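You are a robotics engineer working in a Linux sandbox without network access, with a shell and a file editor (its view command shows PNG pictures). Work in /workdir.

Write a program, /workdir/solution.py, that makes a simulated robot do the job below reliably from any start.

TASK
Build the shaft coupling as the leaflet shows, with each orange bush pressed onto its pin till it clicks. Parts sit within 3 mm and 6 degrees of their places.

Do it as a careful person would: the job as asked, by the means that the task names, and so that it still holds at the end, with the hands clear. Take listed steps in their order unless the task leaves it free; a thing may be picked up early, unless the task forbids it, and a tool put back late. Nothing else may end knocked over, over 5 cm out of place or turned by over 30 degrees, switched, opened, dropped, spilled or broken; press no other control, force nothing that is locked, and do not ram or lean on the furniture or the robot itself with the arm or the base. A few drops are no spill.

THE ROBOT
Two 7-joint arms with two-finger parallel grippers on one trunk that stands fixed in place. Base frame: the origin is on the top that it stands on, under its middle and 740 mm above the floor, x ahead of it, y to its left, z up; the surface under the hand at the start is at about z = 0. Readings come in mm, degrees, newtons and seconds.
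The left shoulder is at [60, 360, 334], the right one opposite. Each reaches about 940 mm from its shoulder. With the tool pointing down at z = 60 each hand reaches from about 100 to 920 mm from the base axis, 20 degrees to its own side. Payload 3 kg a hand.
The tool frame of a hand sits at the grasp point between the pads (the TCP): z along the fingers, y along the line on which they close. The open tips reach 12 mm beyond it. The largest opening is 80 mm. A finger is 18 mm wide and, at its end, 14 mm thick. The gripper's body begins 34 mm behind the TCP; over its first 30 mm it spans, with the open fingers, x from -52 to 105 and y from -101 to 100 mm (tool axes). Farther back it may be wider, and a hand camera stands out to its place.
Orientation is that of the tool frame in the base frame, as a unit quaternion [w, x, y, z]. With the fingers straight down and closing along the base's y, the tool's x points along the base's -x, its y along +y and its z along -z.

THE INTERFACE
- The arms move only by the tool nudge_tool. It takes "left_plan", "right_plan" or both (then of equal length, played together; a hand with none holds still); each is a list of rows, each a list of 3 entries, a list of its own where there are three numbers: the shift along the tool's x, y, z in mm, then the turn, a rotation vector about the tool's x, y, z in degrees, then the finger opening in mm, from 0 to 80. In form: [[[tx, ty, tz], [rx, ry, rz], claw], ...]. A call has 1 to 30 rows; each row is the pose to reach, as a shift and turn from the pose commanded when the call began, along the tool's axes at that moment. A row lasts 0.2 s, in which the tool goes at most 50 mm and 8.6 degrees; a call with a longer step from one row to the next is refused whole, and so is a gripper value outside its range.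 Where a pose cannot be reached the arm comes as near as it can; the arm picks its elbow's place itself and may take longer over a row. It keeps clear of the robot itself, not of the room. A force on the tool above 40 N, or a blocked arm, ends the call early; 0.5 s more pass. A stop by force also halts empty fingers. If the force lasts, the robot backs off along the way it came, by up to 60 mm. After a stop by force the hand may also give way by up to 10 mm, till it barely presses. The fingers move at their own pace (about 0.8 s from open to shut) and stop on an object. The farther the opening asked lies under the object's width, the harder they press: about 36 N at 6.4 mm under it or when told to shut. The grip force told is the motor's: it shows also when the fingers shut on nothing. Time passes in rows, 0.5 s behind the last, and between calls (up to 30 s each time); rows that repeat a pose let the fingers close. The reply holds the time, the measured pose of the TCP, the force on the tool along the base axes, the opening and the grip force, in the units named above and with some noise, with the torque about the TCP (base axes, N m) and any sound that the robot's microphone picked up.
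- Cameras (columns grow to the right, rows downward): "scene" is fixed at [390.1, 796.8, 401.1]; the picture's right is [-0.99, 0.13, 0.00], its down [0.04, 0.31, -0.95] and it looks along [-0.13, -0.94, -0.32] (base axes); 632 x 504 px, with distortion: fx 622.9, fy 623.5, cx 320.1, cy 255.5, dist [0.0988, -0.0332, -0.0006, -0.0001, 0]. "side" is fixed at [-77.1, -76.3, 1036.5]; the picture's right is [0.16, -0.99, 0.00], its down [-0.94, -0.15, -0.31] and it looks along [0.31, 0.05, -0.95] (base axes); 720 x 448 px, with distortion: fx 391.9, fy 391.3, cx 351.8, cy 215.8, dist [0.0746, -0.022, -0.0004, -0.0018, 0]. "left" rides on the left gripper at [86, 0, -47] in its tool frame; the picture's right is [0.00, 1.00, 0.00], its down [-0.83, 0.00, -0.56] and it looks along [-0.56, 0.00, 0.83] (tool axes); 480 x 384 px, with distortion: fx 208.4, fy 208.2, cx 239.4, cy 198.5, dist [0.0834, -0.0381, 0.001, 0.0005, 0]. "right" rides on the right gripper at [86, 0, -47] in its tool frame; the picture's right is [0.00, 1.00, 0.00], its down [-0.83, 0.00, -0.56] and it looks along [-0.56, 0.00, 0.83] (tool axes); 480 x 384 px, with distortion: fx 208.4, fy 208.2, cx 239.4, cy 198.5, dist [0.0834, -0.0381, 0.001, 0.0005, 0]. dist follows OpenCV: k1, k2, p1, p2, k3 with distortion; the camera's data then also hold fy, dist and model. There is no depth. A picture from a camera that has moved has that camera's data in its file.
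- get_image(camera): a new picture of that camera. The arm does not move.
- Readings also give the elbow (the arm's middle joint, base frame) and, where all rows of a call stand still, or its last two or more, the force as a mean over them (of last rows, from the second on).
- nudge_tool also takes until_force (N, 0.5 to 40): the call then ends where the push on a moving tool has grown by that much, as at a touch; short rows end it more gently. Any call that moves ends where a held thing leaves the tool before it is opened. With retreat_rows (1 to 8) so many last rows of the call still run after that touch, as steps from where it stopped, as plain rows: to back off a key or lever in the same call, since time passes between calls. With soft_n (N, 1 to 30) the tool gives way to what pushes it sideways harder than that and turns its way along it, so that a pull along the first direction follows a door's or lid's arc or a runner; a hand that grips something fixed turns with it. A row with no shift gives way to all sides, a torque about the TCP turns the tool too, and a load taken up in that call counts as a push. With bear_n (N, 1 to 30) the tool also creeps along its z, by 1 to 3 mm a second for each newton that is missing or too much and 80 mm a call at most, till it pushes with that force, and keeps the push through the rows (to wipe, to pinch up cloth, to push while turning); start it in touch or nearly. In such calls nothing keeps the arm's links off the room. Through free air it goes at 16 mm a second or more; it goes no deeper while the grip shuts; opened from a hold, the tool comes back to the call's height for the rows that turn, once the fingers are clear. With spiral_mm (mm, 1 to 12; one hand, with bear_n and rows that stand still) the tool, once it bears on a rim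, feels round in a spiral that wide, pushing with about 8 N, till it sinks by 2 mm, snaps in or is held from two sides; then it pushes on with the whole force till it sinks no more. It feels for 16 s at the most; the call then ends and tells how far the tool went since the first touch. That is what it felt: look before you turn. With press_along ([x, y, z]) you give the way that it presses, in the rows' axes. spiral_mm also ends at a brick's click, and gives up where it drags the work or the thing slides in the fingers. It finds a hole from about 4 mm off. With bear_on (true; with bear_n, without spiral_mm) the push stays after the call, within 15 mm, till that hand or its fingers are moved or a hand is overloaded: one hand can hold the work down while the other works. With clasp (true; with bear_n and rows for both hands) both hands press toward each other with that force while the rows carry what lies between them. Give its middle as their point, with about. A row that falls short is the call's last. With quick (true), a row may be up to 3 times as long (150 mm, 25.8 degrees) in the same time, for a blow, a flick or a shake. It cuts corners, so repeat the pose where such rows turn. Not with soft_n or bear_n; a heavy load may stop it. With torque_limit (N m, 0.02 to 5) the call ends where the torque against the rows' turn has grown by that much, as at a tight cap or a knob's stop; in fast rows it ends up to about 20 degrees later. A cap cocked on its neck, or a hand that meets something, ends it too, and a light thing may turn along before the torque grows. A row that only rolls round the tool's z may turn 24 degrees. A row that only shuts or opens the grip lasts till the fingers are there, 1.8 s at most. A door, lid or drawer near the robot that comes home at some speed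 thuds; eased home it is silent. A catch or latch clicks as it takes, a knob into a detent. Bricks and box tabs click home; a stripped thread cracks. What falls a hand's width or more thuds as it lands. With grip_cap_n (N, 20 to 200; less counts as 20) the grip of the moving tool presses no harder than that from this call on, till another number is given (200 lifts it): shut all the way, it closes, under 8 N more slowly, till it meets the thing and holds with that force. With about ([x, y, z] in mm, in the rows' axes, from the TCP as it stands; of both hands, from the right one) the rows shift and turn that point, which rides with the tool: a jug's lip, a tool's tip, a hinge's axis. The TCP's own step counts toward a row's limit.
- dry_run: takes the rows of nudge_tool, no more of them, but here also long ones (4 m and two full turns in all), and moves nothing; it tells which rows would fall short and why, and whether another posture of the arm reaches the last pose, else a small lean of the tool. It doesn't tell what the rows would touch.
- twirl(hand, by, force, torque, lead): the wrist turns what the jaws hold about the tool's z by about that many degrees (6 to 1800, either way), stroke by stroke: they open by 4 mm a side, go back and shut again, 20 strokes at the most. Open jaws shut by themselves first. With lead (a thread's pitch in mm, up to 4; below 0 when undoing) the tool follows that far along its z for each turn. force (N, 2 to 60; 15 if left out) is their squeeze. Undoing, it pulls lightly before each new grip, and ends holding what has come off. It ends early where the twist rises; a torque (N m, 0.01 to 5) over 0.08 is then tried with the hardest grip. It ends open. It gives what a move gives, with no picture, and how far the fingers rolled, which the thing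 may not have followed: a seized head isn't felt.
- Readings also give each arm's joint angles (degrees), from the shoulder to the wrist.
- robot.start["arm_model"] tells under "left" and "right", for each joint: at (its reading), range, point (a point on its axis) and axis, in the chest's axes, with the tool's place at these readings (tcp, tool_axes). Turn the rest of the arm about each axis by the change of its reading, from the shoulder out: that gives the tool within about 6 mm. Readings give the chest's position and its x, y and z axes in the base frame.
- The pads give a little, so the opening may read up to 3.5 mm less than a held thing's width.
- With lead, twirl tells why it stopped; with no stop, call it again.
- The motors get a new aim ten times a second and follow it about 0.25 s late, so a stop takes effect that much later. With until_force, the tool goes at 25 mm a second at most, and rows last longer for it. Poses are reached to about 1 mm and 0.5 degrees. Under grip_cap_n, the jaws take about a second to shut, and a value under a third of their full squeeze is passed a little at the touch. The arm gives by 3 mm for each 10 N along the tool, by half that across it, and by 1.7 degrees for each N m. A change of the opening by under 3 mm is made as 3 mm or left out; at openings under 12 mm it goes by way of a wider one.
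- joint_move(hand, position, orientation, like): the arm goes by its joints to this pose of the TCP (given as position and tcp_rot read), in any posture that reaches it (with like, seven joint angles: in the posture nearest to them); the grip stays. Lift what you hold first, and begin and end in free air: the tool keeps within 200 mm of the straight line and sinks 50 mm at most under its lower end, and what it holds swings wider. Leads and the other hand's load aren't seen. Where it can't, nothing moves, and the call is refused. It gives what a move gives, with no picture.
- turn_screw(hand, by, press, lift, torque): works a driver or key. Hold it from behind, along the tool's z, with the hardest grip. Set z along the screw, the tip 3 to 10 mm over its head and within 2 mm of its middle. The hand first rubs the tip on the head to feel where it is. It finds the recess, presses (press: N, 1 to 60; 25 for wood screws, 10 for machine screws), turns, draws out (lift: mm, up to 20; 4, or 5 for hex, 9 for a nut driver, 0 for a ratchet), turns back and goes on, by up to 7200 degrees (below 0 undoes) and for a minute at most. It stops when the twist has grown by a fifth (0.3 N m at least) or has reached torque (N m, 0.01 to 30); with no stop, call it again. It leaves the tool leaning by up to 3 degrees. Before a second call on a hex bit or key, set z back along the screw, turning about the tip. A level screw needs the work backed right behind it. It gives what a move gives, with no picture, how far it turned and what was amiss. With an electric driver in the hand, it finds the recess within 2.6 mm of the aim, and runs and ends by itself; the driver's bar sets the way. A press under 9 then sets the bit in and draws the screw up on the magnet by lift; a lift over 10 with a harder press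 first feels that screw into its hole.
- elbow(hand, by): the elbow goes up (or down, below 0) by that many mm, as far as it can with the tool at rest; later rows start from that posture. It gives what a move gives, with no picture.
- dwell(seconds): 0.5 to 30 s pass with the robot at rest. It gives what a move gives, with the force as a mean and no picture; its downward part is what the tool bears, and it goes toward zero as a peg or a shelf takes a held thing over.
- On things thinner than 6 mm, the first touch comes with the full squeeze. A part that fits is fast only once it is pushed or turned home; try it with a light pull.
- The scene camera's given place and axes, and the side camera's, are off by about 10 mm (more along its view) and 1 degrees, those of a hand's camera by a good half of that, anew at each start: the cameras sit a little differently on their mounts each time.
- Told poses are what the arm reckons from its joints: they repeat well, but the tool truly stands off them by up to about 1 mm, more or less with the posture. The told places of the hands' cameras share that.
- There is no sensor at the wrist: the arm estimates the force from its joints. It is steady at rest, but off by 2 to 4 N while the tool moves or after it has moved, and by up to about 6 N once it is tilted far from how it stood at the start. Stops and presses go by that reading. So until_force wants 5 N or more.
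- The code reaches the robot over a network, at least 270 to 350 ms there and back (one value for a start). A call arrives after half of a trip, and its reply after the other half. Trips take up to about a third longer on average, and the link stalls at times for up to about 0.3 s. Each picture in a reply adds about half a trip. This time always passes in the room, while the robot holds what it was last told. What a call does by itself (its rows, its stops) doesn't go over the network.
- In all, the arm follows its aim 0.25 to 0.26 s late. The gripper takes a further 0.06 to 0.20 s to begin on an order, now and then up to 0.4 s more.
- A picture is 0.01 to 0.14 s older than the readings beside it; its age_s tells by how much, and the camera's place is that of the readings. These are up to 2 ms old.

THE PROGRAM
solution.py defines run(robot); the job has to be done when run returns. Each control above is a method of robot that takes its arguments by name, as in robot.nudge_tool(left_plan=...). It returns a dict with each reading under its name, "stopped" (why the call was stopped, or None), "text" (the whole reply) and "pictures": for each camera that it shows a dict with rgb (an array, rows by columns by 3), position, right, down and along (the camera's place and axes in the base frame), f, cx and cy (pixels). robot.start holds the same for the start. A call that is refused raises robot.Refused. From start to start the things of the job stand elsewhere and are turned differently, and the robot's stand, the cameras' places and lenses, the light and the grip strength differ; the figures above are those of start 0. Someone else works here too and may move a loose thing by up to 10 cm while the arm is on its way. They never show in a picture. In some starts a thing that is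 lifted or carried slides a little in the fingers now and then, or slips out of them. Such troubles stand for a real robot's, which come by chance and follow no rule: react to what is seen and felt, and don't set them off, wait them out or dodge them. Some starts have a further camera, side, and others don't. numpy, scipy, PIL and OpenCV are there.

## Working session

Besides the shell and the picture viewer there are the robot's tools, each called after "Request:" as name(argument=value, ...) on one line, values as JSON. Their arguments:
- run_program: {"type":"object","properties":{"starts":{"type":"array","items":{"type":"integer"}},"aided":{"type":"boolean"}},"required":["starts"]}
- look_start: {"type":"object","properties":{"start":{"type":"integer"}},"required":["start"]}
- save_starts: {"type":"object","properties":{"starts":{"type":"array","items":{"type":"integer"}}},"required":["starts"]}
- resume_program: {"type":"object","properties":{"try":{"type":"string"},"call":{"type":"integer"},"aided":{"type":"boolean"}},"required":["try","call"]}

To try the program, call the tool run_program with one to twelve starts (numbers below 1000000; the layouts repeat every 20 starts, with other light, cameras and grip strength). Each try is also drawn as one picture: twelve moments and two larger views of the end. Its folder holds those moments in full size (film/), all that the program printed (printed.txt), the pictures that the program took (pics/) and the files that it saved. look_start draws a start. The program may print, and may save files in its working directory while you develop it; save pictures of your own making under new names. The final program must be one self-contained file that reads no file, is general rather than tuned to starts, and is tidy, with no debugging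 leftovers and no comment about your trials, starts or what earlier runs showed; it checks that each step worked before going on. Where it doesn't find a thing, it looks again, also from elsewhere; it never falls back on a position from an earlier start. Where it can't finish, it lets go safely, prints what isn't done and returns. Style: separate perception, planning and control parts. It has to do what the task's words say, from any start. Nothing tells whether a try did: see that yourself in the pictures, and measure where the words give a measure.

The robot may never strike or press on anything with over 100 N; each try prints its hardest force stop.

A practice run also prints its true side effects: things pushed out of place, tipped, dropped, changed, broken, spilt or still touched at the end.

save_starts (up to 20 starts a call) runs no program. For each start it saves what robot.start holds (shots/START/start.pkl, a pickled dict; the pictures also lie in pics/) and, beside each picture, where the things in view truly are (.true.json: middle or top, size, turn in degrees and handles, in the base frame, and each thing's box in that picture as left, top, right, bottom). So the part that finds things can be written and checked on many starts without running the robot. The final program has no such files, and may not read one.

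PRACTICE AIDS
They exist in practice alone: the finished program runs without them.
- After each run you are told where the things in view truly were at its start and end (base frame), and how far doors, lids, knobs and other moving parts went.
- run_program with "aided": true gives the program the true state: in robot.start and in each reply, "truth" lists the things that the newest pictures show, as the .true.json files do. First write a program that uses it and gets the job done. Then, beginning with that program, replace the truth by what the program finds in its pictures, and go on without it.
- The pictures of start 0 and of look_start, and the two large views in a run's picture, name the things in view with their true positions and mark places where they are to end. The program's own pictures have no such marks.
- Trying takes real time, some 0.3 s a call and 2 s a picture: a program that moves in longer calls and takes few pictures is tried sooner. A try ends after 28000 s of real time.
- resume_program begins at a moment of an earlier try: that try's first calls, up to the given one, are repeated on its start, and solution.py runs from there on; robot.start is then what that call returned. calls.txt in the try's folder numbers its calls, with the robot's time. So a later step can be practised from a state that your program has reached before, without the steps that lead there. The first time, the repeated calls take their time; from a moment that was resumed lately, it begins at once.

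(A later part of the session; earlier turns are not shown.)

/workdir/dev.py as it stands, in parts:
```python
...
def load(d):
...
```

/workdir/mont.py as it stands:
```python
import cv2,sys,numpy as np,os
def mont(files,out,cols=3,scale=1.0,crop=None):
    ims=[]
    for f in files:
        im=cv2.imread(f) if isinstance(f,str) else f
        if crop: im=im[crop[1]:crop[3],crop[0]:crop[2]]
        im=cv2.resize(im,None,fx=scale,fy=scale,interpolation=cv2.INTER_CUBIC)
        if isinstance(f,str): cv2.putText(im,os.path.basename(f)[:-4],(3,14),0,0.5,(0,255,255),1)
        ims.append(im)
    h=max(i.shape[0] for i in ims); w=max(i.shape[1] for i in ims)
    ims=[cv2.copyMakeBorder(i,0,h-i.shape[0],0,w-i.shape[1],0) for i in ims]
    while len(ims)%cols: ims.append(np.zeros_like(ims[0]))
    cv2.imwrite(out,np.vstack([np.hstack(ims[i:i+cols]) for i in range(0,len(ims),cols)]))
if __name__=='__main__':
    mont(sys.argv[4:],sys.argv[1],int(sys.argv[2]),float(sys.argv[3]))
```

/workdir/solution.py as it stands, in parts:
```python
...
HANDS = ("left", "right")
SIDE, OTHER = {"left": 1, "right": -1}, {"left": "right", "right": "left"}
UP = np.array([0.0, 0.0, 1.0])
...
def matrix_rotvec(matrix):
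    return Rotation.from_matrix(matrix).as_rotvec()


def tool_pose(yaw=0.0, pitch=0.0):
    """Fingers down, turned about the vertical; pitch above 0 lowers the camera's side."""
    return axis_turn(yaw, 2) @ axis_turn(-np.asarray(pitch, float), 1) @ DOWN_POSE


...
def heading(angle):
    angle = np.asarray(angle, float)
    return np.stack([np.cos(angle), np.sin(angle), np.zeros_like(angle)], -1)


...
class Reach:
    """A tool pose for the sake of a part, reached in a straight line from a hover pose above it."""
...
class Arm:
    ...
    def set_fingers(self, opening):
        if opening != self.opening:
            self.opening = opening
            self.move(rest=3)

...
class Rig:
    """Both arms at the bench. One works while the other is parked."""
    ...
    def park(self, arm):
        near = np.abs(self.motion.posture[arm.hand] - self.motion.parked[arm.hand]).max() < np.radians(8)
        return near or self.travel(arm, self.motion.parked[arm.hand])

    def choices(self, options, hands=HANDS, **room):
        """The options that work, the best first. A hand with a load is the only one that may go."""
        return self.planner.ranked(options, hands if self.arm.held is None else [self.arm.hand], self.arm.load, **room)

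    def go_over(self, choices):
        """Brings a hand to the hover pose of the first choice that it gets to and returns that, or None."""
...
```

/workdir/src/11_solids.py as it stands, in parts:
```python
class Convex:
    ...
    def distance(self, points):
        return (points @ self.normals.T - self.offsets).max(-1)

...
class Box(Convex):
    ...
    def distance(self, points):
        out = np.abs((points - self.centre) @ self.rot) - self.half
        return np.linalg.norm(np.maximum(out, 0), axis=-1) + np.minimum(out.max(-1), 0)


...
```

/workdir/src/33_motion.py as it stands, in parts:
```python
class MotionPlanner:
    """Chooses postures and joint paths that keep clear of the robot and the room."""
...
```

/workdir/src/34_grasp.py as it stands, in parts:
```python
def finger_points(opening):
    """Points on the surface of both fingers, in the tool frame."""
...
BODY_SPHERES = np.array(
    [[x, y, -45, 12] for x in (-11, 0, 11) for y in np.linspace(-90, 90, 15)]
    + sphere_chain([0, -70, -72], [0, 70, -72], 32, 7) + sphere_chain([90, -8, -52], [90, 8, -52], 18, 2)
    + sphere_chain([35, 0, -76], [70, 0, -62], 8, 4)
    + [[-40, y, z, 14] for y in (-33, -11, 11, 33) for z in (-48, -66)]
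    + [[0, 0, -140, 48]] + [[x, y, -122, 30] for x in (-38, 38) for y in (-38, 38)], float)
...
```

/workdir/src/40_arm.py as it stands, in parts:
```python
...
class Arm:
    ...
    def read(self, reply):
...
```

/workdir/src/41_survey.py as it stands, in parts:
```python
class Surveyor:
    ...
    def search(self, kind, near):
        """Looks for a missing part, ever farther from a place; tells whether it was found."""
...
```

```bash
cd /workdir && grep -n "SETBACK\|DONE\|GRIP\|REACH None" runs/013_start24/log.txt | cut -c1-170 | head -90
```

```text
61:   GRIP True held [-16.    0.   90.2] [  9.8   0.  -56.4] bar [128.2  77.8  46.5] off [ 1.2  0.8 -0.5] tilt 0/0
86:   GRIP True held [-10.7   0.   14.4] [ 35.3  -0.  -45.1] ring [119.3 -10.    4. ] off [ 0.3  0.  -0. ] tilt 0/0
103:   DONE ring [281.   9.  54.] off [0. 0. 0.] tilt 0/0 from seat [ 0.2 -0.6 -0. ] click False real 177
114:   GRIP True held [ 0.  0. 37.] [  0.1  -0.  -57.3] pin [389.2  -6.   20.1] off [0.2 0.  0.1] tilt 0/0
133:   DONE pin [310.4  25.   55.6] off [ 0.4 -1.   0.6] tilt 0/0 from seat [-0.1 -0.8 -0. ] click False real 291
145:   GRIP True held [-0.2  0.  37.3] [  0.1   0.  -57.3] pin [194.6 113.9  20.2] off [0.6 0.9 0.2] tilt 0/0
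162:!!! SETBACK a pin did not stay in its seat
182:   GRIP True held [-0.3  0.  37.7] [ -0.   -0.  -57.3] pin [365.3 119.6  19.9] off [ 0.3 -0.4 -0.1] tilt 0/0
190:!!! SETBACK the hand did not get where it was sent
224:   GRIP True held [-0.2  0.  37.9] [  0.2  -0.  -57.3] pin [399.3 -19.2  20.1] off [ 0.3 -0.2  0.1] tilt 0/0
232:!!! SETBACK the hand did not get where it was sent
266:   GRIP True held [-0.9  0.  37.2] [ -0.1   0.  -57.3] pin [399.8 -19.4  20. ] off [ 0.8 -0.4  0. ] tilt 0/0
274:!!! SETBACK the hand did not get where it was sent
308:   GRIP True held [ 0.4  0.  37.6] [ -0.   -0.  -57.3] pin [400.3 -19.1  20. ] off [ 0.3 -0.1 -0. ] tilt 0/0
316:!!! SETBACK the hand did not get where it was sent
349:   GRIP True held [ 0.4  0.  38. ] [ -0.1   0.  -57.3] pin [401.7 -19.5  18.9] off [ 0.7  0.5 -1.1] tilt 0/0
357:!!! SETBACK the hand did not get where it was sent
390:   GRIP True held [-0.2  0.  37.3] [  0.1  -0.  -57.3] pin [401.2 -19.6  20. ] off [ 0.2  0.4 -0. ] tilt 0/0
392:!!! SETBACK a pin slipped out of the hand
411:   GRIP True held [-0.   0.  37.4] [  0.1   0.  -57.3] pin [436.5 167.4  20.1] off [ 0.5 -0.6  0.1] tilt 0/0
419:!!! SETBACK the hand did not get where it was sent
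454:   GRIP True held [-0.7  0.  37. ] [  0.3   0.  -57.3] pin [256.4 109.   20.2] off [ 0.4 -0.   0.2] tilt 0/0
471:   DONE pin [253.  -12.1  55. ] off [ 0.  -0.1  0. ] tilt 0/0 from seat [-0.1  0.  -0. ] click False real 889
481:   GRIP True held [-0.6  0.  37.1] [  0.2   0.  -57.3] pin [430.1 314.7  20.1] off [ 0.1 -0.3  0.1] tilt 0/0
484:!!! SETBACK a pin slipped out of the hand
502:   GRIP True held [-0.4  0.  37.3] [ -0.    0.  -57.3] pin [399.6 139.5  20. ] off [-0.4 -1.5 -0. ] tilt 0/0
510:!!! SETBACK the hand did not get where it was sent
543:   GRIP True held [-0.3  0.  37.3] [  0.1  -0.  -57.3] pin [339.9 120.1  20. ] off [0.9 0.1 0. ] tilt 0/0
551:!!! SETBACK the hand did not get where it was sent
584:   GRIP True held [ 0.1  0.  37.4] [  0.1   0.  -57.3] pin [340.  120.1  20. ] off [ 0.   0.1 -0. ] tilt 0/0
601:   DONE pin [275.5  43.6  55.5] off [-0.5 -0.4  0.5] tilt 0/0 from seat [ 0.3  0.2 -0. ] click False real 1112
612:   GRIP True held [-0.5  0.  16.7] [ -0.1   0.  -57.3] bush [379.8  73.    9.2] off [-0.2  1.   0.2] tilt 0/0
639:   GRIP True held [ 0.2  0.  16.4] [  0.    0.  -57.3] bush [ 409.7 -109.9    9.1] off [-2.3 -1.9  0.1] tilt 0/0
665:   GRIP True held [-0.1  0.  15.9] [  0.1  -0.  -57.3] bush [380.4 159.9   9.1] off [0.4 0.9 0.1] tilt 0/0
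691:   GRIP True held [-0.9  0.  17. ] [ -0.    0.  -57.3] bush [378.5 156.9   8.8] off [-0.5 -3.1 -0.2] tilt 0/0
716:   GRIP True held [-0.7  0.  16.9] [  0.2   0.  -57.3] bush [380.8 161.9   9. ] off [-1.2 -1.1  0. ] tilt 0/0
742:   GRIP True held [-0.5  0.  16.7] [  0.    0.  -57.3] bush [380.2 160.2   9.1] off [-0.8 -1.8  0.1] tilt 0/0
769:   GRIP True held [-0.8  0.  16.6] [ -0.2   0.  -57.3] bush [380.3 160.7   9. ] off [-0.7 -2.3 -0. ] tilt 0/0
795:   GRIP True held [-0.7  0.  16.9] [  0.    0.  -57.3] bush [381.2 160.5   9. ] off [-0.8 -1.5 -0. ] tilt 0/0
820:   GRIP True held [ 0.   0.  16.9] [ -0.2   0.  -57.3] bush [380.8 160.5   9. ] off [-0.2 -1.5 -0. ] tilt 0/0
846:   GRIP True held [-0.3  0.  16.2] [  0.    0.  -57.3] bush [379.7 160.    9.1] off [-1.3 -2.   0.1] tilt 0/0
871:   GRIP True held [-0.7  0.  16.9] [  0.1   0.  -57.3] bush [380.3 160.7   9.1] off [-0.7 -2.3  0.1] tilt 0/0
896:   GRIP True held [-0.3  0.  16.3] [ -0.1   0.  -57.3] bush [380.1 160.7   9. ] off [-0.9 -2.3 -0. ] tilt 0/0
921:   GRIP True held [-0.3  0.  17. ] [  0.1   0.  -57.3] bush [380.7 160.5   9. ] off [-0.3 -1.5 -0. ] tilt 0/0
947:   GRIP True held [ 0.  0. 17.] [ -0.1   0.  -57.3] bush [380.3 161.    9. ] off [-0.7 -2.  -0. ] tilt 0/0
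972:   GRIP True held [ 0.1  0.  16.8] [ -0.1  -0.  -57.3] bush [381.1 160.2   9. ] off [ 0.1 -1.8  0. ] tilt 0/0
998:   GRIP True held [-0.5  0.  16.7] [  0.1   0.  -57.3] bush [380.2 160.2   8.9] off [-0.8 -1.8 -0.1] tilt 0/0
1024:   GRIP True held [-0.6  0.  17. ] [ -0.1   0.  -57.3] bush [380.3 160.3   9. ] off [-0.7 -1.7 -0. ] tilt 0/0
1050:   GRIP True held [-0.1  0.  16.6] [ -0.1   0.  -57.3] bush [380.2 160.5   9. ] off [-0.8 -2.5 -0. ] tilt 0/0
1075:   GRIP True held [-0.6  0.  16.5] [ -0.    0.  -57.3] bush [380.7 160.8   9.1] off [-0.3 -2.2  0.1] tilt 0/0
1100:   GRIP True held [-0.6  0.  16.6] [  0.2   0.  -57.3] bush [380.8 160.4   9.1] off [-0.2 -1.6  0.1] tilt 0/0
1125:   GRIP True held [-0.2  0.  17. ] [ -0.2  -0.  -57.3] bush [380.2 160.2   9.1] off [-0.8 -1.8  0.1] tilt 0/0
1151:   GRIP True held [-0.4  0.  17. ] [  0.1   0.  -57.3] bush [380.3 160.4   9. ] off [-0.7 -1.6 -0. ] tilt 0/0
1177:   GRIP True held [-0.3  0.  16.7] [  0.1   0.  -57.3] bush [380.6 161.2   9. ] off [-0.4 -1.8 -0. ] tilt 0/0
1202:   GRIP True held [-0.5  0.  16.1] [  0.1   0.  -57.3] bush [380.4 160.6   9.1] off [-0.6 -1.4  0.1] tilt 0/0
1227:   GRIP True held [-0.6  0.  17.1] [ -0.1   0.  -57.3] bush [380.5 160.6   9. ] off [-0.5 -1.4 -0. ] tilt 0/0
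1252:   GRIP True held [-0.5  0.  16.6] [ -0.   -0.  -57.3] bush [380.2 160.7   9. ] off [-0.8 -1.3 -0. ] tilt 0/0
1277:   GRIP True held [-0.7  0.  17. ] [  0.1   0.  -57.3] bush [380.6 160.2   9. ] off [-0.4 -1.8 -0. ] tilt 0/0
1302:   GRIP True held [-0.3  0.  17. ] [ -0.3   0.  -57.3] bush [380.8 160.6   9. ] off [-0.2 -2.4  0. ] tilt 0/0
1328:   GRIP True held [-0.3  0.  16.8] [ -0.3   0.  -57.3] bush [380.3 160.6   9. ] off [-0.7 -1.4  0. ] tilt 0/0
1353:   GRIP True held [-0.9  0.  17. ] [ -0.1   0.  -57.3] bush [381.1 160.1   9. ] off [-0.9 -1.9 -0. ] tilt 0/0
1379:   GRIP True held [ 0.   0.  16.5] [ -0.    0.  -57.3] bush [380.6 160.8   9. ] off [-0.4 -2.2 -0. ] tilt 0/0
1404:   GRIP True held [-0.4  0.  17. ] [  0.1  -0.  -57.3] bush [380.3 160.6   9. ] off [-0.7 -1.4 -0. ] tilt 0/0
1429:   GRIP True held [-0.7  0.  16.7] [  0.1   0.  -57.3] bush [380.5 160.7   9. ] off [-0.5 -1.3 -0. ] tilt 0/0
1455:   GRIP True held [-0.3  0.  16.5] [ -0.1  -0.  -57.3] bush [380.1 160.2   9.1] off [-0.9 -1.8  0.1] tilt 0/0
1480:   GRIP True held [-0.4  0.  17.1] [  0.1   0.  -57.3] bush [380.9 160.5   9. ] off [-1.1 -1.5 -0. ] tilt 0/0
1487:!!! SETBACK a bush slipped out of the hand
1507:   GRIP True held [ 0.5  0.  16.7] [  0.1  -0.  -57.3] bush [377.4 161.2   9. ] off [ 0.4  1.2 -0. ] tilt 0/0
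1533:   GRIP True held [-0.4  0.  16.3] [ -0.   -0.  -57.3] bush [378.7 158.7   9.1] off [-0.3 -2.3  0.1] tilt 0/0
1559:   GRIP True held [-0.5  0.  16.5] [ -0.1   0.  -57.3] bush [380.7 160.3   9.1] off [-0.3 -2.7  0.1] tilt 0/0
1584:   GRIP True held [-0.3  0.  16.7] [  0.1   0.  -57.3] bush [380.7 160.7   9. ] off [-0.3 -2.3 -0. ] tilt 0/0
1610:   GRIP True held [-0.5  0.  16.9] [ -0.    0.  -57.3] bush [380.6 160.4   9. ] off [-0.4 -1.6 -0. ] tilt 0/0
1635:   GRIP True held [-0.5  0.  16.5] [  0.1   0.  -57.3] bush [380.1 161.2   9.1] off [-0.9 -1.8  0.1] tilt 0/0
1660:   GRIP True held [-0.2  0.  16.7] [ -0.1   0.  -57.3] bush [380.2 160.6   9. ] off [-0.8 -1.4 -0. ] tilt 0/0
1685:   GRIP True held [ 0.1  0.  16.8] [ -0.2  -0.  -57.3] bush [380.7 160.7   9. ] off [-0.3 -2.3  0. ] tilt 0/0
1711:   GRIP True held [-0.7  0.  16.9] [ -0.1   0.  -57.3] bush [380.4 160.5   9. ] off [-0.6 -1.5 -0. ] tilt 0/0
1736:   GRIP True held [-0.9  0.  16.8] [ -0.    0.  -57.3] bush [379.7 160.9   9. ] off [-1.3 -2.1 -0. ] tilt 0/0
1761:   GRIP True held [-0.3  0.  16.3] [ -0.    0.  -57.3] bush [381.6 160.5   9. ] off [-0.4 -1.5 -0. ] tilt 0/0
1786:   GRIP True held [-0.6  0.  17. ] [ -0.1   0.  -57.3] bush [380.1 160.3   8.9] off [-0.9 -1.7 -0.1] tilt 0/0
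1812:   GRIP True held [-0.6  0.  16.5] [  0.    0.  -57.3] bush [380.5 160.6   9. ] off [-0.5 -2.4 -0. ] tilt 0/0
1838:   GRIP True held [-0.7  0.  16.8] [ -0.    0.  -57.3] bush [380.3 160.6   9. ] off [-0.7 -2.4 -0. ] tilt 0/0
1845:!!! SETBACK a bush slipped out of the hand
1865:   GRIP True held [ 0.2  0.  17. ] [ -0.2   0.  -57.3] bush [396.3 209.9   8.8]
1890:   GRIP True held [-0.6  0.  16.2] [ -0.2   0.  -57.3] bush [378.9 158.6   9. ] off [-0.1 -1.4 -0. ] tilt 0/180
1916:   GRIP True held [-0.2  0.  17. ] [ -0.3   0.  -57.3] bush [381.  160.    8.9] off [-0.  -2.  -0.1] tilt 0/180
1941:   GRIP True held [-0.3  0.  17. ] [ -0.1   0.  -57.3] bush [380.2 161.3   9. ]
1966:   GRIP True held [-0.1  0.  16.9] [ -0.    0.  -57.3] bush [380.7 160.    9. ]
1991:   GRIP True held [-0.8  0.  16.2] [  0.1   0.  -57.3] bush [380.5 160.3   9.1] off [-0.5 -1.7  0.1] tilt 0/180
2016:   GRIP True held [-0.2  0.  16.9] [ -0.   -0.  -57.3] bush [380.7 160.5   9. ]
2042:   GRIP True held [-0.5  0.  16.4] [ -0.1  -0.  -57.3] bush [380.5 159.6   9. ] off [-0.5 -2.4 -0. ] tilt 0/180
```

```bash
cd /workdir && grep -n -m1 "meet the robot" runs/013_start23/log.txt | cut -c1-50; L=$(grep -n "meet the robot" runs/013_start23/log.txt | sed -n 2p | cut -d: -f1); sed -n "$((L-4)),$((L+50))p" runs/013_start23/log.txt | sed -e "s/\['head pan[^]]*\]'\]//; s/'head pan[^]]*\]',\?//" | cut -c1-420
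```

```text
140:121 dry ["right hand would fall short: row 2, 
304 jm r park<take t638 [ 431.2 -347.8  338.1] err [-0.1 -0.6 -0.4] F [0.5, 0.4, 0.0] w 25.0 q [ 44 -40 -38 148 -25  68   9] dq 0 
305 jm r park<take t640 [ 307.8 -620.4  331.5] err [-0.8 -0.5 -0.8] F [0.3, 1.4, 1.4] w 25.0 q [ 27 -72 -57 146 -52  91  44] dq 4 
306 jm l take t642 [386.1  84.6 324.8] err [-0.3 -0.4  0.1] F [0.8, 1.8, -0.3] w 24.8 q [ 41 -20   0 141   0  59 -26] dq 1 
307 jm l take t645 [ 201.7 -308.2  138.6] err [-0.2 -0.1 -0. ] F [2.0, 1.9, -0.7] w 24.8 q [ 37  45  43 100 -14  41 -70] dq 0 
308 dry ["left hand would fall short: row 2, 3, 4 (row 2: the arm would meet the robot's body; short by 16.0 mm and 0.0 degrees; no clear posture reaches the last pose from here; it does with the tool turned by [-15.0, 26.0, 0.0] degrees about the base axes)"]
309 jm l take t647 [ 206.  -318.7  138.6] err [-0.2  0.2 -0.3] F [1.2, 1.8, 0.8] w 24.8 q [ 38  50  45  92 -17  51 -83] dq 0 
310 dry ["left hand would fall short: row 2, 3, 4 (row 2: the arm would meet the robot's body; short by 15.0 mm and 0.0 degrees; no clear posture reaches the last pose from here; it does with the tool turned by [-8.0, 29.0, 0.0] degrees about the base axes)"]
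311 jm l take t648 [ 201.7 -308.2  138.6] err [ 0.2 -0.3 -0. ] F [1.9, 1.3, -0.4] w 24.8 q [ 37  45  43 100 -14  41 -69] dq 1 
312 dry ["left hand would fall short: row 2, 3, 4 (row 2: the arm would meet the robot's body; short by 16.0 mm and 0.0 degrees; no clear posture reaches the last pose from here; it does with the tool turned by [-15.0, 26.0, 0.0] degrees about the base axes)"]
313 jm l take t650 [ 206.  -318.7  138.6] err [-0.3 -0.1 -0.3] F [1.0, 1.4, -0.3] w 24.8 q [ 38  50  45  92 -17  51 -84] dq 0 
314 dry ["left hand would fall short: row 2, 3, 4 (row 2: the arm would meet the robot's body; short by 15.0 mm and 0.0 degrees; no clear posture reaches the last pose from here; it does with the tool turned by [-8.0, 29.0, 0.0] degrees about the base axes)"]
315 jm l take t652 [ 207.5 -330.   138.6] err [-0.1  0.5 -0.3] F [1.8, 1.8, 0.8] w 24.8 q [ 38  57  50  82 -24  62 -94] dq 0 
316 dry ["left hand would fall short: row 2, 3, 4 (row 2: the arm would meet the robot's body; short by 16.0 mm and 0.0 degrees; no clear posture reaches the last pose from here)"]
317 dry ["left hand would fall short: row 2, 3, 4 (row 2: the arm would meet the robot's body; short by 16.0 mm and 0.0 degrees; no clear posture reaches the last pose from here)"]
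318 joint_move take REFUSED it found no way there; nothing moved
319 joint_move take REFUSED it found no way there; nothing moved
320 joint_move take REFUSED it found no way there; nothing moved
321 joint_move take REFUSED it found no way there; nothing moved
322 joint_move take REFUSED it found no way there; nothing moved
323 joint_move take REFUSED it found no way there; nothing moved
324 joint_move take REFUSED it found no way there; nothing moved
325 joint_move take REFUSED it found no way there; nothing moved
326 joint_move take REFUSED it found no way there; nothing moved
327 joint_move take REFUSED it found no way there; nothing moved
328 joint_move take REFUSED it found no way there; nothing moved
329 joint_move take REFUSED it found no way there; nothing moved
   REACH None
!!! SETBACK the hand could not be brought over a bush
330 jm l look_around<recover t661 [ 410.  -285.7  266.1] err [ 0.2 -0.1 -0. ] F [0.5, 0.4, -0.4] w 24.8 q [ 47  40  21  73 -14  70  15] dq 1 
331 jm l look_around<recover t662 [ 291.3 -285.9  191.1] err [-0.2 -0.6  0. ] F [0.4, 0.9, 0.6] w 24.8 q [52 49 22 67  0 86 40] dq 1 
332 go l look_around<recover t664 [ 291.3 -285.9  191.1] err [-0.2  0.5 -0.3] F [0.4, 0.7, 0.6] w 19.8  
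333 look l look_around<recover view 85
334 jm l look_around<recover t666 [ 255.5 -330.4  221.1] err [-0.2  0.4 -0.4] F [1.2, 0.4, -0.4] w 19.8 q [51 46 26 72  5 74 69] dq 1 
335 look l look_around<recover view 86
336 jm l look_around<recover t669 [ 303.8 -365.9  191.1] err [-0.1 -0.   0.1] F [1.5, 1.0, -0.5] w 19.8 q [47 51 30 71  2 59 95] dq 1 
337 look l look_around<recover view 87
   SCENE [('upper half', 356, -305, 22), ('bush', 130, -26, 9), ('bush', 164, -330, 9), ('bush', 231, 90, 9), ('bar', 501, 304, 47)] missing []
338 jm l park<take t679 [504.7 231.9 343.2] err [-0.4  0.4  0.1] F [1.6, 0.5, 0.1] w 19.8 q [ 44 -17 -26 134  -8  62  84] dq 0 
339 jm l park<take t681 [307.8 620.4 331.5] err [-0.   0.5  0.2] F [0.8, 1.1, -1.1] w 19.8 q [ 27 -72 -56 146 -52  91  45] dq 4 
340 jm r take t684 [ 483.9 -271.8  300.7] err [-0.  -0.6 -0.3] F [-0.3, -1.0, -0.6] w 25.0 q [ 52 -23 -39 142 -17  57  18] dq 3 
341 jm r take t688 [231.4  89.7 139.1] err [ 0.5 -0.3  1. ] F [-1.0, 0.9, -1.7] w 25.0 q [ 73  21   0 118  -9  70 -12] dq 1 
   REACH ('bush', 'right', array([231.4,  89.7,  19.6]), 'yaw 90 tilt 30 cost 3.4', 33.0, False)
343 go r take t690 [231.4  89.7 139.1] err [ 0.3 -0.3 -0.1] F [-1.0, 1.1, -1.1] w 33.1  
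344 look r take view 88
345 go r take t696 [230.9  90.1  41.1] err [-0.2  0.1  0.5] F [0.9, 0.4, 1.7] w 33.1  
346 look r take view 89
347 go r take t699 [231.1  90.4  19.6] err [-0.3  0.2 -0.1] F [0.2, 1.0, -0.5] w 33.1  
348 look r take view 90
349 go r grip<take t702 [231.1  90.4  19.6] err [-0.4  0.2  0.1] F [0.2, 1.0, -0.4] w 17.8  
   GRIP True held [-9.6  0.  17. ] [ 28.7   0.  -49.6] bush [230.7  90.4   9.2] off [-0.3  0.4  0.2] tilt 0/0
350 go r rise<take t704 [231.1  90.4 139.1] err [0.4 0.2 0.1] F [-0.1, 1.1, 0.3] w 17.8  
351 jm r seat t707 [260.9  -6.4 139.2] err [-0.3 -0.1 -0.1] F [0.0, 2.0, 0.7] w 17.8 q [ 65  12  -5 133   1  66  -1] dq 2 
   REACH ('bush', 'right', array([260.9,  -6.4,  76.6]), 'yaw 60 tilt 30 cost 2.9', 24.8, False)
353 look r look_with_load<seat view 91
   HELD [-9.6  0.  17. ] [ 28.7   0.  -49.6] bush [260.5  -6.7 128.6] off [0.5 0.3 0.6] tilt 0/0
```

```bash
cd /workdir && cp -r src bak/b013 && cat > x6.py <<'E'

import pickle, time
def run(robot):
    rig = Rig(robot); out = []; t0 = time.time()
    print(rig.park(rig.arms['right']))
    arm = rig.arm = rig.arms['left']; arm.set_fingers(33.0)
    def goto(p, yaws):
        o = [Reach(None, np.array(p, float), tool_pose(np.radians(y)), 33.0, abs(y - yaws[0]) / 10, top=p[2]) for y in yaws]
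        return rig.go_over(rig.choices(o, ['left']))
    def row(p, R):
        return [((p - arm.aim) @ arm.aim_rot).tolist(), np.degrees(matrix_rotvec(arm.aim_rot.T @ R)).tolist(), 33.0]
    def probe(tag, centre, bearing, z, yaw, pitch):
        R = tool_pose(np.radians(yaw), np.radians(pitch))
        ps = [np.array([*centre, z]) + d * heading(np.radians(bearing)) for d in np.linspace(260, 57, 30)]
        t = robot.dry_run(left_plan=[row(p, R) for p in ps])['text']
        out.append(dict(tag=tag, ps=ps, R=R, yaw=yaw, pitch=pitch, bearing=bearing, z=z, text=t, q=rig.motion.posture['left'], other=rig.motion.posture['right']))
    try:
        for y0, yaws in ((0, (-45, 0, 45)), (90, (90, 135)), (170, (180,))):
            print(goto((330, -250, 200), [y0, y0 - 15, y0 + 15]) is not None, time.time() - t0)
            for yaw in yaws:
                for bearing in (15, 55):
                    for z, pitch in ((17, 0), (17, 20), (17, -38), (90, 0), (90, 20), (170, 0)):
                        probe('base', (60, -360), bearing, z, yaw, pitch)
        for y0, yaws in ((0, (-45, 0, 45)), (-90, (-90,)), (150, (135, 180))):
            print(goto((330, 0, 200), [y0, y0 - 15, y0 + 15]) is not None, time.time() - t0)
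            for yaw in yaws:
                for z, pitch in ((17, 0), (17, 20), (17, -38), (90, 0), (170, 0)):
                    probe('mast', (0, 0), 0, z, yaw, pitch)
    finally:
        pickle.dump(out, open('probe.pkl', 'wb')); print(len(out), time.time() - t0); print(out[0]['text'], out[5]['text'])
E
cat src/*.py x6.py > solution.py
```

```text
(no output)
```

Request:
run_program(starts=[23], aided=true)

```text
start 23: the program ran to its end; ended at 65 s after 112 calls; force stops 0; side effects: none; picture: runs/014_start23/film.png
truly, at the start (base frame, mm): brass distance ring middle [315.0, 192.0, 4.0], turned -107.0 degrees; drive pin middle [214.0, 370.0, 20.0], turned 46.0 degrees; drive pin middle [275.0, 380.0, 20.0], turned 168.0 degrees; drive pin middle [220.0, -126.0, 20.0], turned 70.0 degrees; drive pin middle [138.0, 194.0, 20.0], turned -157.0 degrees; drive pin middle [87.0, 36.0, 20.0], turned 61.0 degrees; drive pin middle [371.0, 37.0, 20.0], turned 112.0 degrees; upper coupling half middle [356.0, -305.0, 22.0], turned 144.0 degrees; line-up bar middle [501.0, 304.0, 47.0], turned -70.0 degrees; orange bush middle [178.0, -106.0, 9.0], turned -86.0 degrees; orange bush middle [130.0, -26.0, 9.0], turned 164.0 degrees; orange bush middle [158.0, 112.0, 9.0], turned -38.0 degrees; orange bush middle [113.0, 151.0, 9.0], turned -15.0 degrees; orange bush middle [231.0, 90.0, 9.0], turned -71.0 degrees; orange bush middle [165.0, -330.0, 9.0], turned 143.0 degrees; leaflet middle [507.0, 4.0, 133.0], turned -90.0 degrees
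truly, at the end (base frame, mm): brass distance ring middle [315.0, 192.0, 4.0], turned -107.0 degrees; drive pin middle [214.0, 370.0, 20.0], turned 46.0 degrees; drive pin middle [275.0, 380.0, 20.0], turned 168.0 degrees; drive pin middle [220.0, -126.0, 20.0], turned 70.0 degrees; drive pin middle [138.0, 194.0, 20.0], turned -157.0 degrees; drive pin middle [87.0, 36.0, 20.0], turned 61.0 degrees; drive pin middle [371.0, 37.0, 20.0], turned 112.0 degrees; upper coupling half middle [356.0, -305.0, 22.0], turned 144.0 degrees; line-up bar middle [501.0, 304.0, 47.0], turned -70.0 degrees; orange bush middle [178.0, -106.0, 9.0], turned -86.0 degrees; orange bush middle [130.0, -26.0, 9.0], turned 164.0 degrees; orange bush middle [158.0, 112.0, 9.0], turned -38.0 degrees; orange bush middle [113.0, 151.0, 9.0], turned -15.0 degrees; orange bush middle [231.0, 90.0, 9.0], turned -71.0 degrees; orange bush middle [165.0, -330.0, 9.0], turned 143.0 degrees; lower coupling half middle [230.0, 10.0, 31.0], turned -90.0 degrees
True
True 5.832897186279297
True 25.22263193130493
True 35.97610425949097
True 43.17176413536072
True 50.87276577949524
True 54.87867712974548
102 58.743870973587036
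left hand would fall short: row 12, 13, 14, 15, 16, 17, 18, 19, 20, 21, 22, 23, 24, 25, 26, 27, 28, 29, 30 (row 12: the arm would meet the robot's body; short by 5.0 mm and 0.0 degrees; no clear posture reaches the last pose from here) left hand would fall short: row 15, 16, 17, 18, 19, 20, 21, 22, 23, 24, 25, 26, 27, 28, 29, 30 (row 15: the arm would meet the other arm; short by 4.0 mm and 0.0 degrees; no clear posture reaches the last pose from here)
```

```bash
cd /workdir && cat > t16.py <<'E'
exec(open('dev.py').read())
import re
P=pickle.load(open('runs/014_start23/probe.pkl','rb')); mp=MotionPlanner(pickle.load(open('shots/3/start.pkl','rb')))
S=np.vstack([BODY_SPHERES,np.c_[finger_points(33),np.zeros(len(finger_points(33)))]])
for p in P:
    m=re.search(r'\(row (\d+): ([^;]*); short by ([\d.]+) mm and ([\d.]+)',p['text'])
    if not m: print(p['tag'],p['yaw'],p['pitch'],p['text']); continue
    k=int(m[1])-1; d=260-7*k+float(m[3]); pos=p['ps'][k]+float(m[3])*heading(np.radians(p['bearing']))
    c=pos+S[:,:3]@p['R'].T
    sol=mp.fixed; g=np.array([s.distance(c)-S[:,3] for s in sol]); i,j=np.unravel_index(g.argmin(),g.shape)
    print(p['tag'],'b%d z%3d yaw%4d p%3d'%(p['bearing'],p['z'],p['yaw'],p['pitch']),'row',k+1,'d %.0f'%d,m[2][19:],'gap %.0f'%g.min(),'solid',i,S[j].round().astype(int))
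E
python t16.py
```

```text
base b15 z 17 yaw -45 p  0 row 12 d 188 the robot's body gap 33 solid 12 [ 11 -90 -45  12]
base b15 z 17 yaw -45 p 20 row 9 d 210 the robot's body gap 44 solid 13 [ 11 -90 -45  12]
base b15 z 17 yaw -45 p-38 row 1 d 291 d gap 150 solid 13 [ 11 -90 -45  12]
base b15 z 90 yaw -45 p  0 row 12 d 188 the robot's body gap 40 solid 11 [ 11 -90 -45  12]
base b15 z 90 yaw -45 p 20 row 10 d 204 the robot's body gap 42 solid 11 [  0 -70 -72  32]
base b15 z170 yaw -45 p  0 row 15 d 166 the other arm gap 20 solid 11 [ 11 -90 -45  12]
base b55 z 17 yaw -45 p  0 row 10 d 205 the robot's body gap 38 solid 12 [-11 -90 -45  12]
base b55 z 17 yaw -45 p 20 row 10 d 200 the robot's body gap 37 solid 12 [-11 -90 -45  12]
base b55 z 17 yaw -45 p-38 row 9 d 209 the robot's body gap 35 solid 13 [-11 -90 -45  12]
base b55 z 90 yaw -45 p  0 row 10 d 205 the robot's body gap 45 solid 11 [-11 -90 -45  12]
base b55 z 90 yaw -45 p 20 row 10 d 200 the robot's body gap 44 solid 11 [-11 -90 -45  12]
base b55 z170 yaw -45 p  0 row 16 d 159 the other arm gap -1 solid 11 [-11 -90 -45  12]
base b15 z 17 yaw   0 p  0 row 9 d 210 the robot's body gap 40 solid 12 [ 90  -8 -52  18]
base b15 z 17 yaw   0 p 20 row 7 d 226 the robot's body gap 37 solid 13 [ 90  -8 -52  18]
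base b15 z 17 yaw   0 p-38 row 18 d 150 the robot's body gap 34 solid 11 [ 90  -8 -52  18]
base b15 z 90 yaw   0 p  0 row 10 d 205 the robot's body gap 41 solid 11 [ 90  -8 -52  18]
base b15 z 90 yaw   0 p 20 row 7 d 226 the robot's body gap 50 solid 11 [ 90  -8 -52  18]
base b15 z170 yaw   0 p  0 row 16 d 161 the other arm gap -2 solid 11 [ 90  -8 -52  18]
base b55 z 17 yaw   0 p  0 row 13 d 185 the robot's body gap 36 solid 12 [ 11 -90 -45  12]
base b55 z 17 yaw   0 p 20 row 9 d 208 the robot's body gap 43 solid 15 [  38  -38 -122   30]
base b55 z 17 yaw   0 p-38 row 17 d 152 the robot's body gap 35 solid 12 [ 11 -90 -45  12]
base b55 z 90 yaw   0 p  0 row 13 d 185 the robot's body gap 43 solid 11 [ 11 -90 -45  12]
base b55 z 90 yaw   0 p 20 row 10 d 203 the robot's body gap 43 solid 11 [  0 -70 -72  32]
base b55 z170 yaw   0 p  0 row 19 d 138 the other arm gap -2 solid 11 [  38  -38 -122   30]
base b15 z 17 yaw  45 p  0 row 12 d 190 the robot's body gap 32 solid 12 [ 90   8 -52  18]
base b15 z 17 yaw  45 p 20 row 4 d 248 the robot's body gap 72 solid 13 [ 90   8 -52  18]
base b15 z 17 yaw  45 p-38 row 18 d 146 the robot's body gap 33 solid 11 [ 90   8 -52  18]
base b15 z 90 yaw  45 p  0 row 12 d 186 the robot's body gap 35 solid 11 [ 90   8 -52  18]
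base b15 z 90 yaw  45 p 20 row 6 d 234 the other arm gap 60 solid 11 [  38   38 -122   30]
base b15 z170 yaw  45 p  0 row 14 d 173 the other arm gap 23 solid 11 [ 90   8 -52  18]
base b55 z 17 yaw  45 p  0 row 9 d 214 the robot's body gap 42 solid 12 [ 90  -8 -52  18]
base b55 z 17 yaw  45 p 20 row 6 d 232 the robot's body gap 40 solid 13 [ 90  -8 -52  18]
base b55 z 17 yaw  45 p-38 row 18 d 151 the robot's body gap 35 solid 11 [ 90  -8 -52  18]
base b55 z 90 yaw  45 p  0 row 9 d 207 the robot's body gap 41 solid 11 [ 90  -8 -52  18]
base b55 z 90 yaw  45 p 20 row 6 d 229 the robot's body gap 51 solid 11 [ 90  -8 -52  18]
base b55 z170 yaw  45 p  0 row 17 d 153 the other arm gap -13 solid 11 [ 90  -8 -52  18]
base b15 z 17 yaw  90 p  0 row 10 d 205 the robot's body gap 39 solid 12 [ 11  90 -45  12]
base b15 z 17 yaw  90 p 20 row 9 d 208 the robot's body gap 37 solid 12 [ 11  90 -45  12]
base b15 z 17 yaw  90 p-38 row 12 d 189 the robot's body gap 38 solid 12 [ 11  90 -45  12]
base b15 z 90 yaw  90 p  0 row 10 d 205 the robot's body gap 46 solid 11 [ 11  90 -45  12]
base b15 z 90 yaw  90 p 20 row 9 d 208 the robot's body gap 44 solid 11 [  0  70 -72  32]
base b15 z170 yaw  90 p  0 row 16 d 163 the other arm gap 4 solid 11 [ 11  90 -45  12]
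base b55 z 17 yaw  90 p  0 row 12 d 186 the robot's body gap 35 solid 12 [ 90   8 -52  18]
base b55 z 17 yaw  90 p 20 row 9 d 208 the robot's body gap 35 solid 11 [  38   38 -122   30]
base b55 z 17 yaw  90 p-38 row 18 d 148 the robot's body gap 37 solid 11 [ 90   8 -52  18]
base b55 z 90 yaw  90 p  0 row 13 d 183 the robot's body gap 38 solid 11 [ 90   8 -52  18]
base b55 z 90 yaw  90 p 20 row 12 d 193 the robot's body gap 21 solid 11 [  38   38 -122   30]
base b55 z170 yaw  90 p  0 row 18 d 150 the other arm gap 9 solid 11 [ 90   8 -52  18]
base b15 z 17 yaw 135 p  0 row 12 d 191 the robot's body gap 36 solid 12 [-11  90 -45  12]
base b15 z 17 yaw 135 p 20 row 14 d 173 the robot's body gap 32 solid 12 [-11  90 -45  12]
base b15 z 17 yaw 135 p-38 row 7 d 221 the robot's body gap 43 solid 12 [  0  70 -72  32]
base b15 z 90 yaw 135 p  0 row 12 d 191 the robot's body gap 43 solid 11 [-11  90 -45  12]
base b15 z 90 yaw 135 p 20 row 14 d 173 the robot's body gap 39 solid 11 [-11  90 -45  12]
base b15 z170 yaw 135 p  0 row 16 d 164 the other arm gap 18 solid 11 [-11  90 -45  12]
base b55 z 17 yaw 135 p  0 row 10 d 207 the robot's body gap 40 solid 12 [ 11  90 -45  12]
base b55 z 17 yaw 135 p 20 row 9 d 208 the robot's body gap 38 solid 13 [ 11  90 -45  12]
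base b55 z 17 yaw 135 p-38 row 11 d 194 the robot's body gap 27 solid 14 [-11  90 -45  12]
base b55 z 90 yaw 135 p  0 row 10 d 207 the robot's body gap 47 solid 11 [ 11  90 -45  12]
base b55 z 90 yaw 135 p 20 row 9 d 208 the robot's body gap 45 solid 11 [ 11  90 -45  12]
base b55 z170 yaw 135 p  0 row 16 d 160 the other arm gap -0 solid 11 [ 11  90 -45  12]
base b15 z 17 yaw 180 p  0 row 17 d 158 the robot's body gap 27 solid 11 [ -38   38 -122   30]
base b15 z 17 yaw 180 p 20 row 19 d 139 the robot's body gap 37 solid 12 [-40  33 -48  14]
base b15 z 17 yaw 180 p-38 row 3 d 255 the robot's body gap 54 solid 12 [ -38   38 -122   30]
base b15 z 90 yaw 180 p  0 row 16 d 162 the other arm gap 31 solid 11 [ -38   38 -122   30]
base b15 z 90 yaw 180 p 20 row 19 d 139 the robot's body gap 41 solid 11 [-40  33 -48  14]
base b15 z170 yaw 180 p  0 row 19 d 140 the other arm gap 9 solid 11 [ -38   38 -122   30]
base b55 z 17 yaw 180 p  0 row 12 d 188 the robot's body gap 39 solid 12 [-11  90 -45  12]
base b55 z 17 yaw 180 p 20 row 15 d 169 the robot's body gap 36 solid 12 [-11  90 -45  12]
base b55 z 17 yaw 180 p-38 row 7 d 226 the robot's body gap 46 solid 15 [ -38   38 -122   30]
base b55 z 90 yaw 180 p  0 row 12 d 188 the robot's body gap 46 solid 11 [-11  90 -45  12]
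base b55 z 90 yaw 180 p 20 row 15 d 169 the robot's body gap 43 solid 11 [-11  90 -45  12]
base b55 z170 yaw 180 p  0 row 19 d 141 the other arm gap 1 solid 11 [ -38   38 -122   30]
mast b0 z 17 yaw -45 p  0 row 27 d 87 the robot's body gap -33 solid 2 [  0 -23 -72  32]
mast b0 z 17 yaw -45 p 20 row 22 d 119 the robot's body gap -29 solid 2 [  0 -47 -72  32]
mast b0 z 17 yaw -45 p-38 row 28 d 75 the robot's body gap -13 solid 2 [ 90  -8 -52  18]
mast -45 0 every row is in reach
mast -45 0 every row is in reach
mast b0 z 17 yaw   0 p  0 row 19 d 143 the robot's body gap -15 solid 0 [ 90  -8 -52  18]
mast b0 z 17 yaw   0 p 20 row 13 d 180 the robot's body gap 3 solid 2 [  38  -38 -122   30]
mast b0 z 17 yaw   0 p-38 row 30 d 62 the robot's body gap -13 solid 2 [ 47   0 -71   8]
mast b0 z 90 yaw   0 p  0 row 23 d 116 the robot's body gap -5 solid 3 [ 90  -8 -52  18]
mast b0 z170 yaw   0 p  0 row 25 d 98 the robot's body gap -8 solid 3 [ 90  -8 -52  18]
mast b0 z 17 yaw  45 p  0 row 23 d 111 the robot's body gap -24 solid 2 [  0  47 -72  32]
mast b0 z 17 yaw  45 p 20 row 11 d 197 the robot's body gap 13 solid 2 [  38   38 -122   30]
mast b0 z 17 yaw  45 p-38 row 28 d 75 the robot's body gap -13 solid 2 [ 90   8 -52  18]
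mast b0 z 90 yaw  45 p  0 row 25 d 96 the robot's body gap -8 solid 2 [10 32 -7  0]
mast b0 z170 yaw  45 p  0 row 28 d 78 the robot's body gap 8 solid 3 [  38   38 -122   30]
mast b0 z 17 yaw -90 p  0 row 20 d 137 the robot's body gap -33 solid 2 [  0 -70 -72  32]
mast b0 z 17 yaw -90 p 20 row 18 d 145 the robot's body gap -29 solid 2 [  0 -70 -72  32]
mast b0 z 17 yaw -90 p-38 row 18 d 146 the robot's body gap -9 solid 2 [  0 -70 -72  32]
mast b0 z 90 yaw -90 p  0 row 23 d 113 the robot's body gap -4 solid 3 [  0 -90 -45  12]
mast b0 z170 yaw -90 p  0 row 25 d 96 the robot's body gap -6 solid 3 [  0 -90 -45  12]
mast b0 z 17 yaw 135 p  0 row 27 d 87 the robot's body gap -33 solid 2 [  0  23 -72  32]
mast b0 z 17 yaw 135 p 20 row 26 d 91 the robot's body gap -19 solid 2 [-40  33 -66  14]
mast b0 z 17 yaw 135 p-38 row 16 d 161 the robot's body gap -16 solid 2 [  0  70 -72  32]
mast 135 0 every row is in reach
mast 135 0 every row is in reach
mast b0 z 17 yaw 180 p  0 row 27 d 86 the robot's body gap -20 solid 2 [  0 -23 -72  32]
mast b0 z 17 yaw 180 p 20 row 28 d 78 the robot's body gap -19 solid 2 [-40 -11 -66  14]
mast b0 z 17 yaw 180 p-38 row 12 d 191 the robot's body gap -13 solid 2 [ -38   38 -122   30]
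mast b0 z 90 yaw 180 p  0 row 30 d 64 the robot's body gap -9 solid 2 [-10  16  -7   0]
mast 180 0 every row is in reach
```

```bash
cd /workdir && cat > x6.py <<'E'

import pickle, time
def run(robot):
    rig = Rig(robot); out = []; t0 = time.time()
    def goto(p, yaws, pitch=0):
        o = [Reach(None, np.array(p, float), tool_pose(np.radians(y), np.radians(pitch)), 33.0, abs(y - yaws[0]) / 10, top=p[2]) for y in yaws]
        return rig.go_over(rig.choices(o, [hand]))
    def row(p, R):
        return [((p - arm.aim) @ arm.aim_rot).tolist(), np.degrees(matrix_rotvec(arm.aim_rot.T @ R)).tolist(), arm.opening]
    def line(tag, a, b, yaw, pitch, **k):
        R = tool_pose(np.radians(yaw), np.radians(pitch))
        ps = np.linspace(a, b, 30)
        t = robot.dry_run(**{hand + '_plan': [row(p, R) for p in ps]})['text']
        out.append(dict(tag=tag, hand=hand, opening=arm.opening, ps=ps, R=R, yaw=yaw, pitch=pitch, text=t, q=rig.motion.posture[hand], other=rig.motion.posture[OTHER[hand]], **k))
    C = np.array([60, -360, 0.])
    def probe(bearing, z, dyaw, pitch):
        h = heading(np.radians(bearing))
        line('base', C + z * UP + 210 * h, C + z * UP + 36 * h, bearing + dyaw, pitch, bearing=bearing, z=z, dyaw=dyaw)
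    try:
        for hand in HANDS:
            arm = rig.arms[hand]
            b0 = 50 if hand == 'left' else 15
            print(goto((330, -230, 220), [b0, b0 - 15, b0 + 15], -30) is not None, time.time() - t0)
            for opening in (33.0, 80.0):
                arm.set_fingers(opening)
                for z in (20, 70, 110, 150) if opening == 33 else (20,):
                    probe(b0, z, 0, -80)
                for bearing in (15, 65):
                    for z, pitch in ((14, -38), (21, -50), (27, -56)):
                        for dyaw in (0, -25, 25, -45, 45, 60):
                            if opening == 33 or abs(dyaw) in (25, 45): probe(bearing, z, dyaw, pitch)
            for d in (170, 185, 200):
                h = heading(np.radians(b0))
                line('top', C + d * h + 200 * UP, C + d * h + 26 * UP, b0, 0, bearing=b0, z=d, dyaw=0)
            for bearing in (-40, 90, 110):
                probe(bearing, 14, 0, -38); probe(bearing, 14, 0, 0)
            print(goto((330, -230, 220), [180, 165, 195, 150], 20) is not None, time.time() - t0)
            arm.set_fingers(33.0)
            for bearing in (15, 65):
                for z, pitch in ((14, 24), (21, 30)):
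                    for dyaw in (180, 160, 200):
                        probe(bearing, z, dyaw, pitch)
    finally:
        pickle.dump(out, open('probe.pkl', 'wb')); print(len(out), time.time() - t0)
E
cat src/*.py x6.py > solution.py; grep -n "REACH ('ring" runs/013_start38/log.txt; grep -n "214\.[0-9] *3[67]\|dry" runs/013_start23/log.txt | head -8 | cut -c1-330
```

```text
57:   REACH ('ring', 'right', array([129.5, 241.7,  17.4]), 'yaw 120 tilt 20 cost 2.1', 56.0, True)
70:   REACH ('ring', 'right', array([329.9,   9.7,  67.6]), 'yaw -120 tilt 20 cost 1.1', 47.7, False)
140:121 dry ["right hand would fall short: row 2, 3, 4 (row 2: the arm would meet the robot's body; short by 15.0 mm and 0.0 degrees; no clear posture reaches the last pose from here; it does with the tool turned by [8.0, 28.0, 7.0] degrees about the base axes)"]
371:308 dry ["left hand would fall short: row 2, 3, 4 (row 2: the arm would meet the robot's body; short by 16.0 mm and 0.0 degrees; no clear posture reaches the last pose from here; it does with the tool turned by [-15.0, 26.0, 0.0] degrees about the base axes)"]
373:310 dry ["left hand would fall short: row 2, 3, 4 (row 2: the arm would meet the robot's body; short by 15.0 mm and 0.0 degrees; no clear posture reaches the last pose from here; it does with the tool turned by [-8.0, 29.0, 0.0] degrees about the base axes)"]
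375:312 dry ["left hand would fall short: row 2, 3, 4 (row 2: the arm would meet the robot's body; short by 16.0 mm and 0.0 degrees; no clear posture reaches the last pose from here; it does with the tool turned by [-15.0, 26.0, 0.0] degrees about the base axes)"]
377:314 dry ["left hand would fall short: row 2, 3, 4 (row 2: the arm would meet the robot's body; short by 15.0 mm and 0.0 degrees; no clear posture reaches the last pose from here; it does with the tool turned by [-8.0, 29.0, 0.0] degrees about the base axes)"]
379:316 dry ["left hand would fall short: row 2, 3, 4 (row 2: the arm would meet the robot's body; short by 16.0 mm and 0.0 degrees; no clear posture reaches the last pose from here)"]
380:317 dry ["left hand would fall short: row 2, 3, 4 (row 2: the arm would meet the robot's body; short by 16.0 mm and 0.0 degrees; no clear posture reaches the last pose from here)"]
439:367 dry ["left hand would fall short: row 2, 3, 4 (row 2: the arm would meet the robot's body; short by 16.0 mm and 0.0 degrees; no clear posture reaches the last pose from here; it does with the tool turned by [-15.0, 26.0, 0.0] degrees about the base axes)"]
```

Request:
run_program(starts=[21], aided=true)

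```text
start 21: the program ran to its end; ended at 99 s after 187 calls; force stops 0; side effects: none; picture: runs/015_start21/film.png
truly, at the start (base frame, mm): brass distance ring middle [489.0, -12.0, 4.0], turned -47.0 degrees; drive pin middle [432.0, -18.0, 20.0], turned -9.0 degrees; drive pin middle [442.0, 161.0, 20.0], turned 118.0 degrees; drive pin middle [441.0, 77.0, 20.0], turned -122.0 degrees; drive pin middle [582.0, 373.0, 20.0], turned -63.0 degrees; drive pin middle [511.0, 146.0, 20.0], turned -176.0 degrees; drive pin middle [405.0, 271.0, 20.0], turned 82.0 degrees; upper coupling half middle [442.0, -311.0, 22.0], turned -144.0 degrees; line-up bar middle [361.0, 166.0, 47.0], turned 19.0 degrees; orange bush middle [360.0, -176.0, 9.0], turned -102.0 degrees; orange bush middle [235.0, 153.0, 9.0], turned 47.0 degrees; orange bush middle [242.0, -84.0, 9.0], turned 55.0 degrees; orange bush middle [136.0, 41.0, 9.0], turned -52.0 degrees; orange bush middle [217.0, 27.0, 9.0], turned 122.0 degrees; orange bush middle [283.0, -78.0, 9.0], turned -111.0 degrees; leaflet middle [646.0, 96.0, 133.0], turned -89.0 degrees
truly, at the end (base frame, mm): brass distance ring middle [489.0, -12.0, 4.0], turned -47.0 degrees; drive pin middle [432.0, -18.0, 20.0], turned -9.0 degrees; drive pin middle [442.0, 161.0, 20.0], turned 118.0 degrees; drive pin middle [441.0, 77.0, 20.0], turned -122.0 degrees; drive pin middle [582.0, 373.0, 20.0], turned -63.0 degrees; drive pin middle [511.0, 146.0, 20.0], turned -176.0 degrees; drive pin middle [405.0, 271.0, 20.0], turned 82.0 degrees; upper coupling half middle [442.0, -311.0, 22.0], turned -144.0 degrees; line-up bar middle [361.0, 166.0, 47.0], turned 19.0 degrees; orange bush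 middle [360.0, -176.0, 9.0], turned -102.0 degrees; orange bush middle [235.0, 153.0, 9.0], turned 47.0 degrees; orange bush middle [242.0, -84.0, 9.0], turned 55.0 degrees; orange bush middle [136.0, 41.0, 9.0], turned -52.0 degrees; orange bush middle [217.0, 27.0, 9.0], turned 122.0 degrees; orange bush middle [283.0, -78.0, 9.0], turned -111.0 degrees; lower coupling half middle [330.0, 60.0, 31.0], turned -90.0 degrees
truly, parts that move: brown box lid flap turns from 90 (shut) to 0 (open) degrees: 0 at the start, 0 to 0 on the way, 0 at the end
True 4.364882707595825
True 41.27273654937744
True 52.65551781654358
True 90.26276540756226
172 96.06321430206299
```

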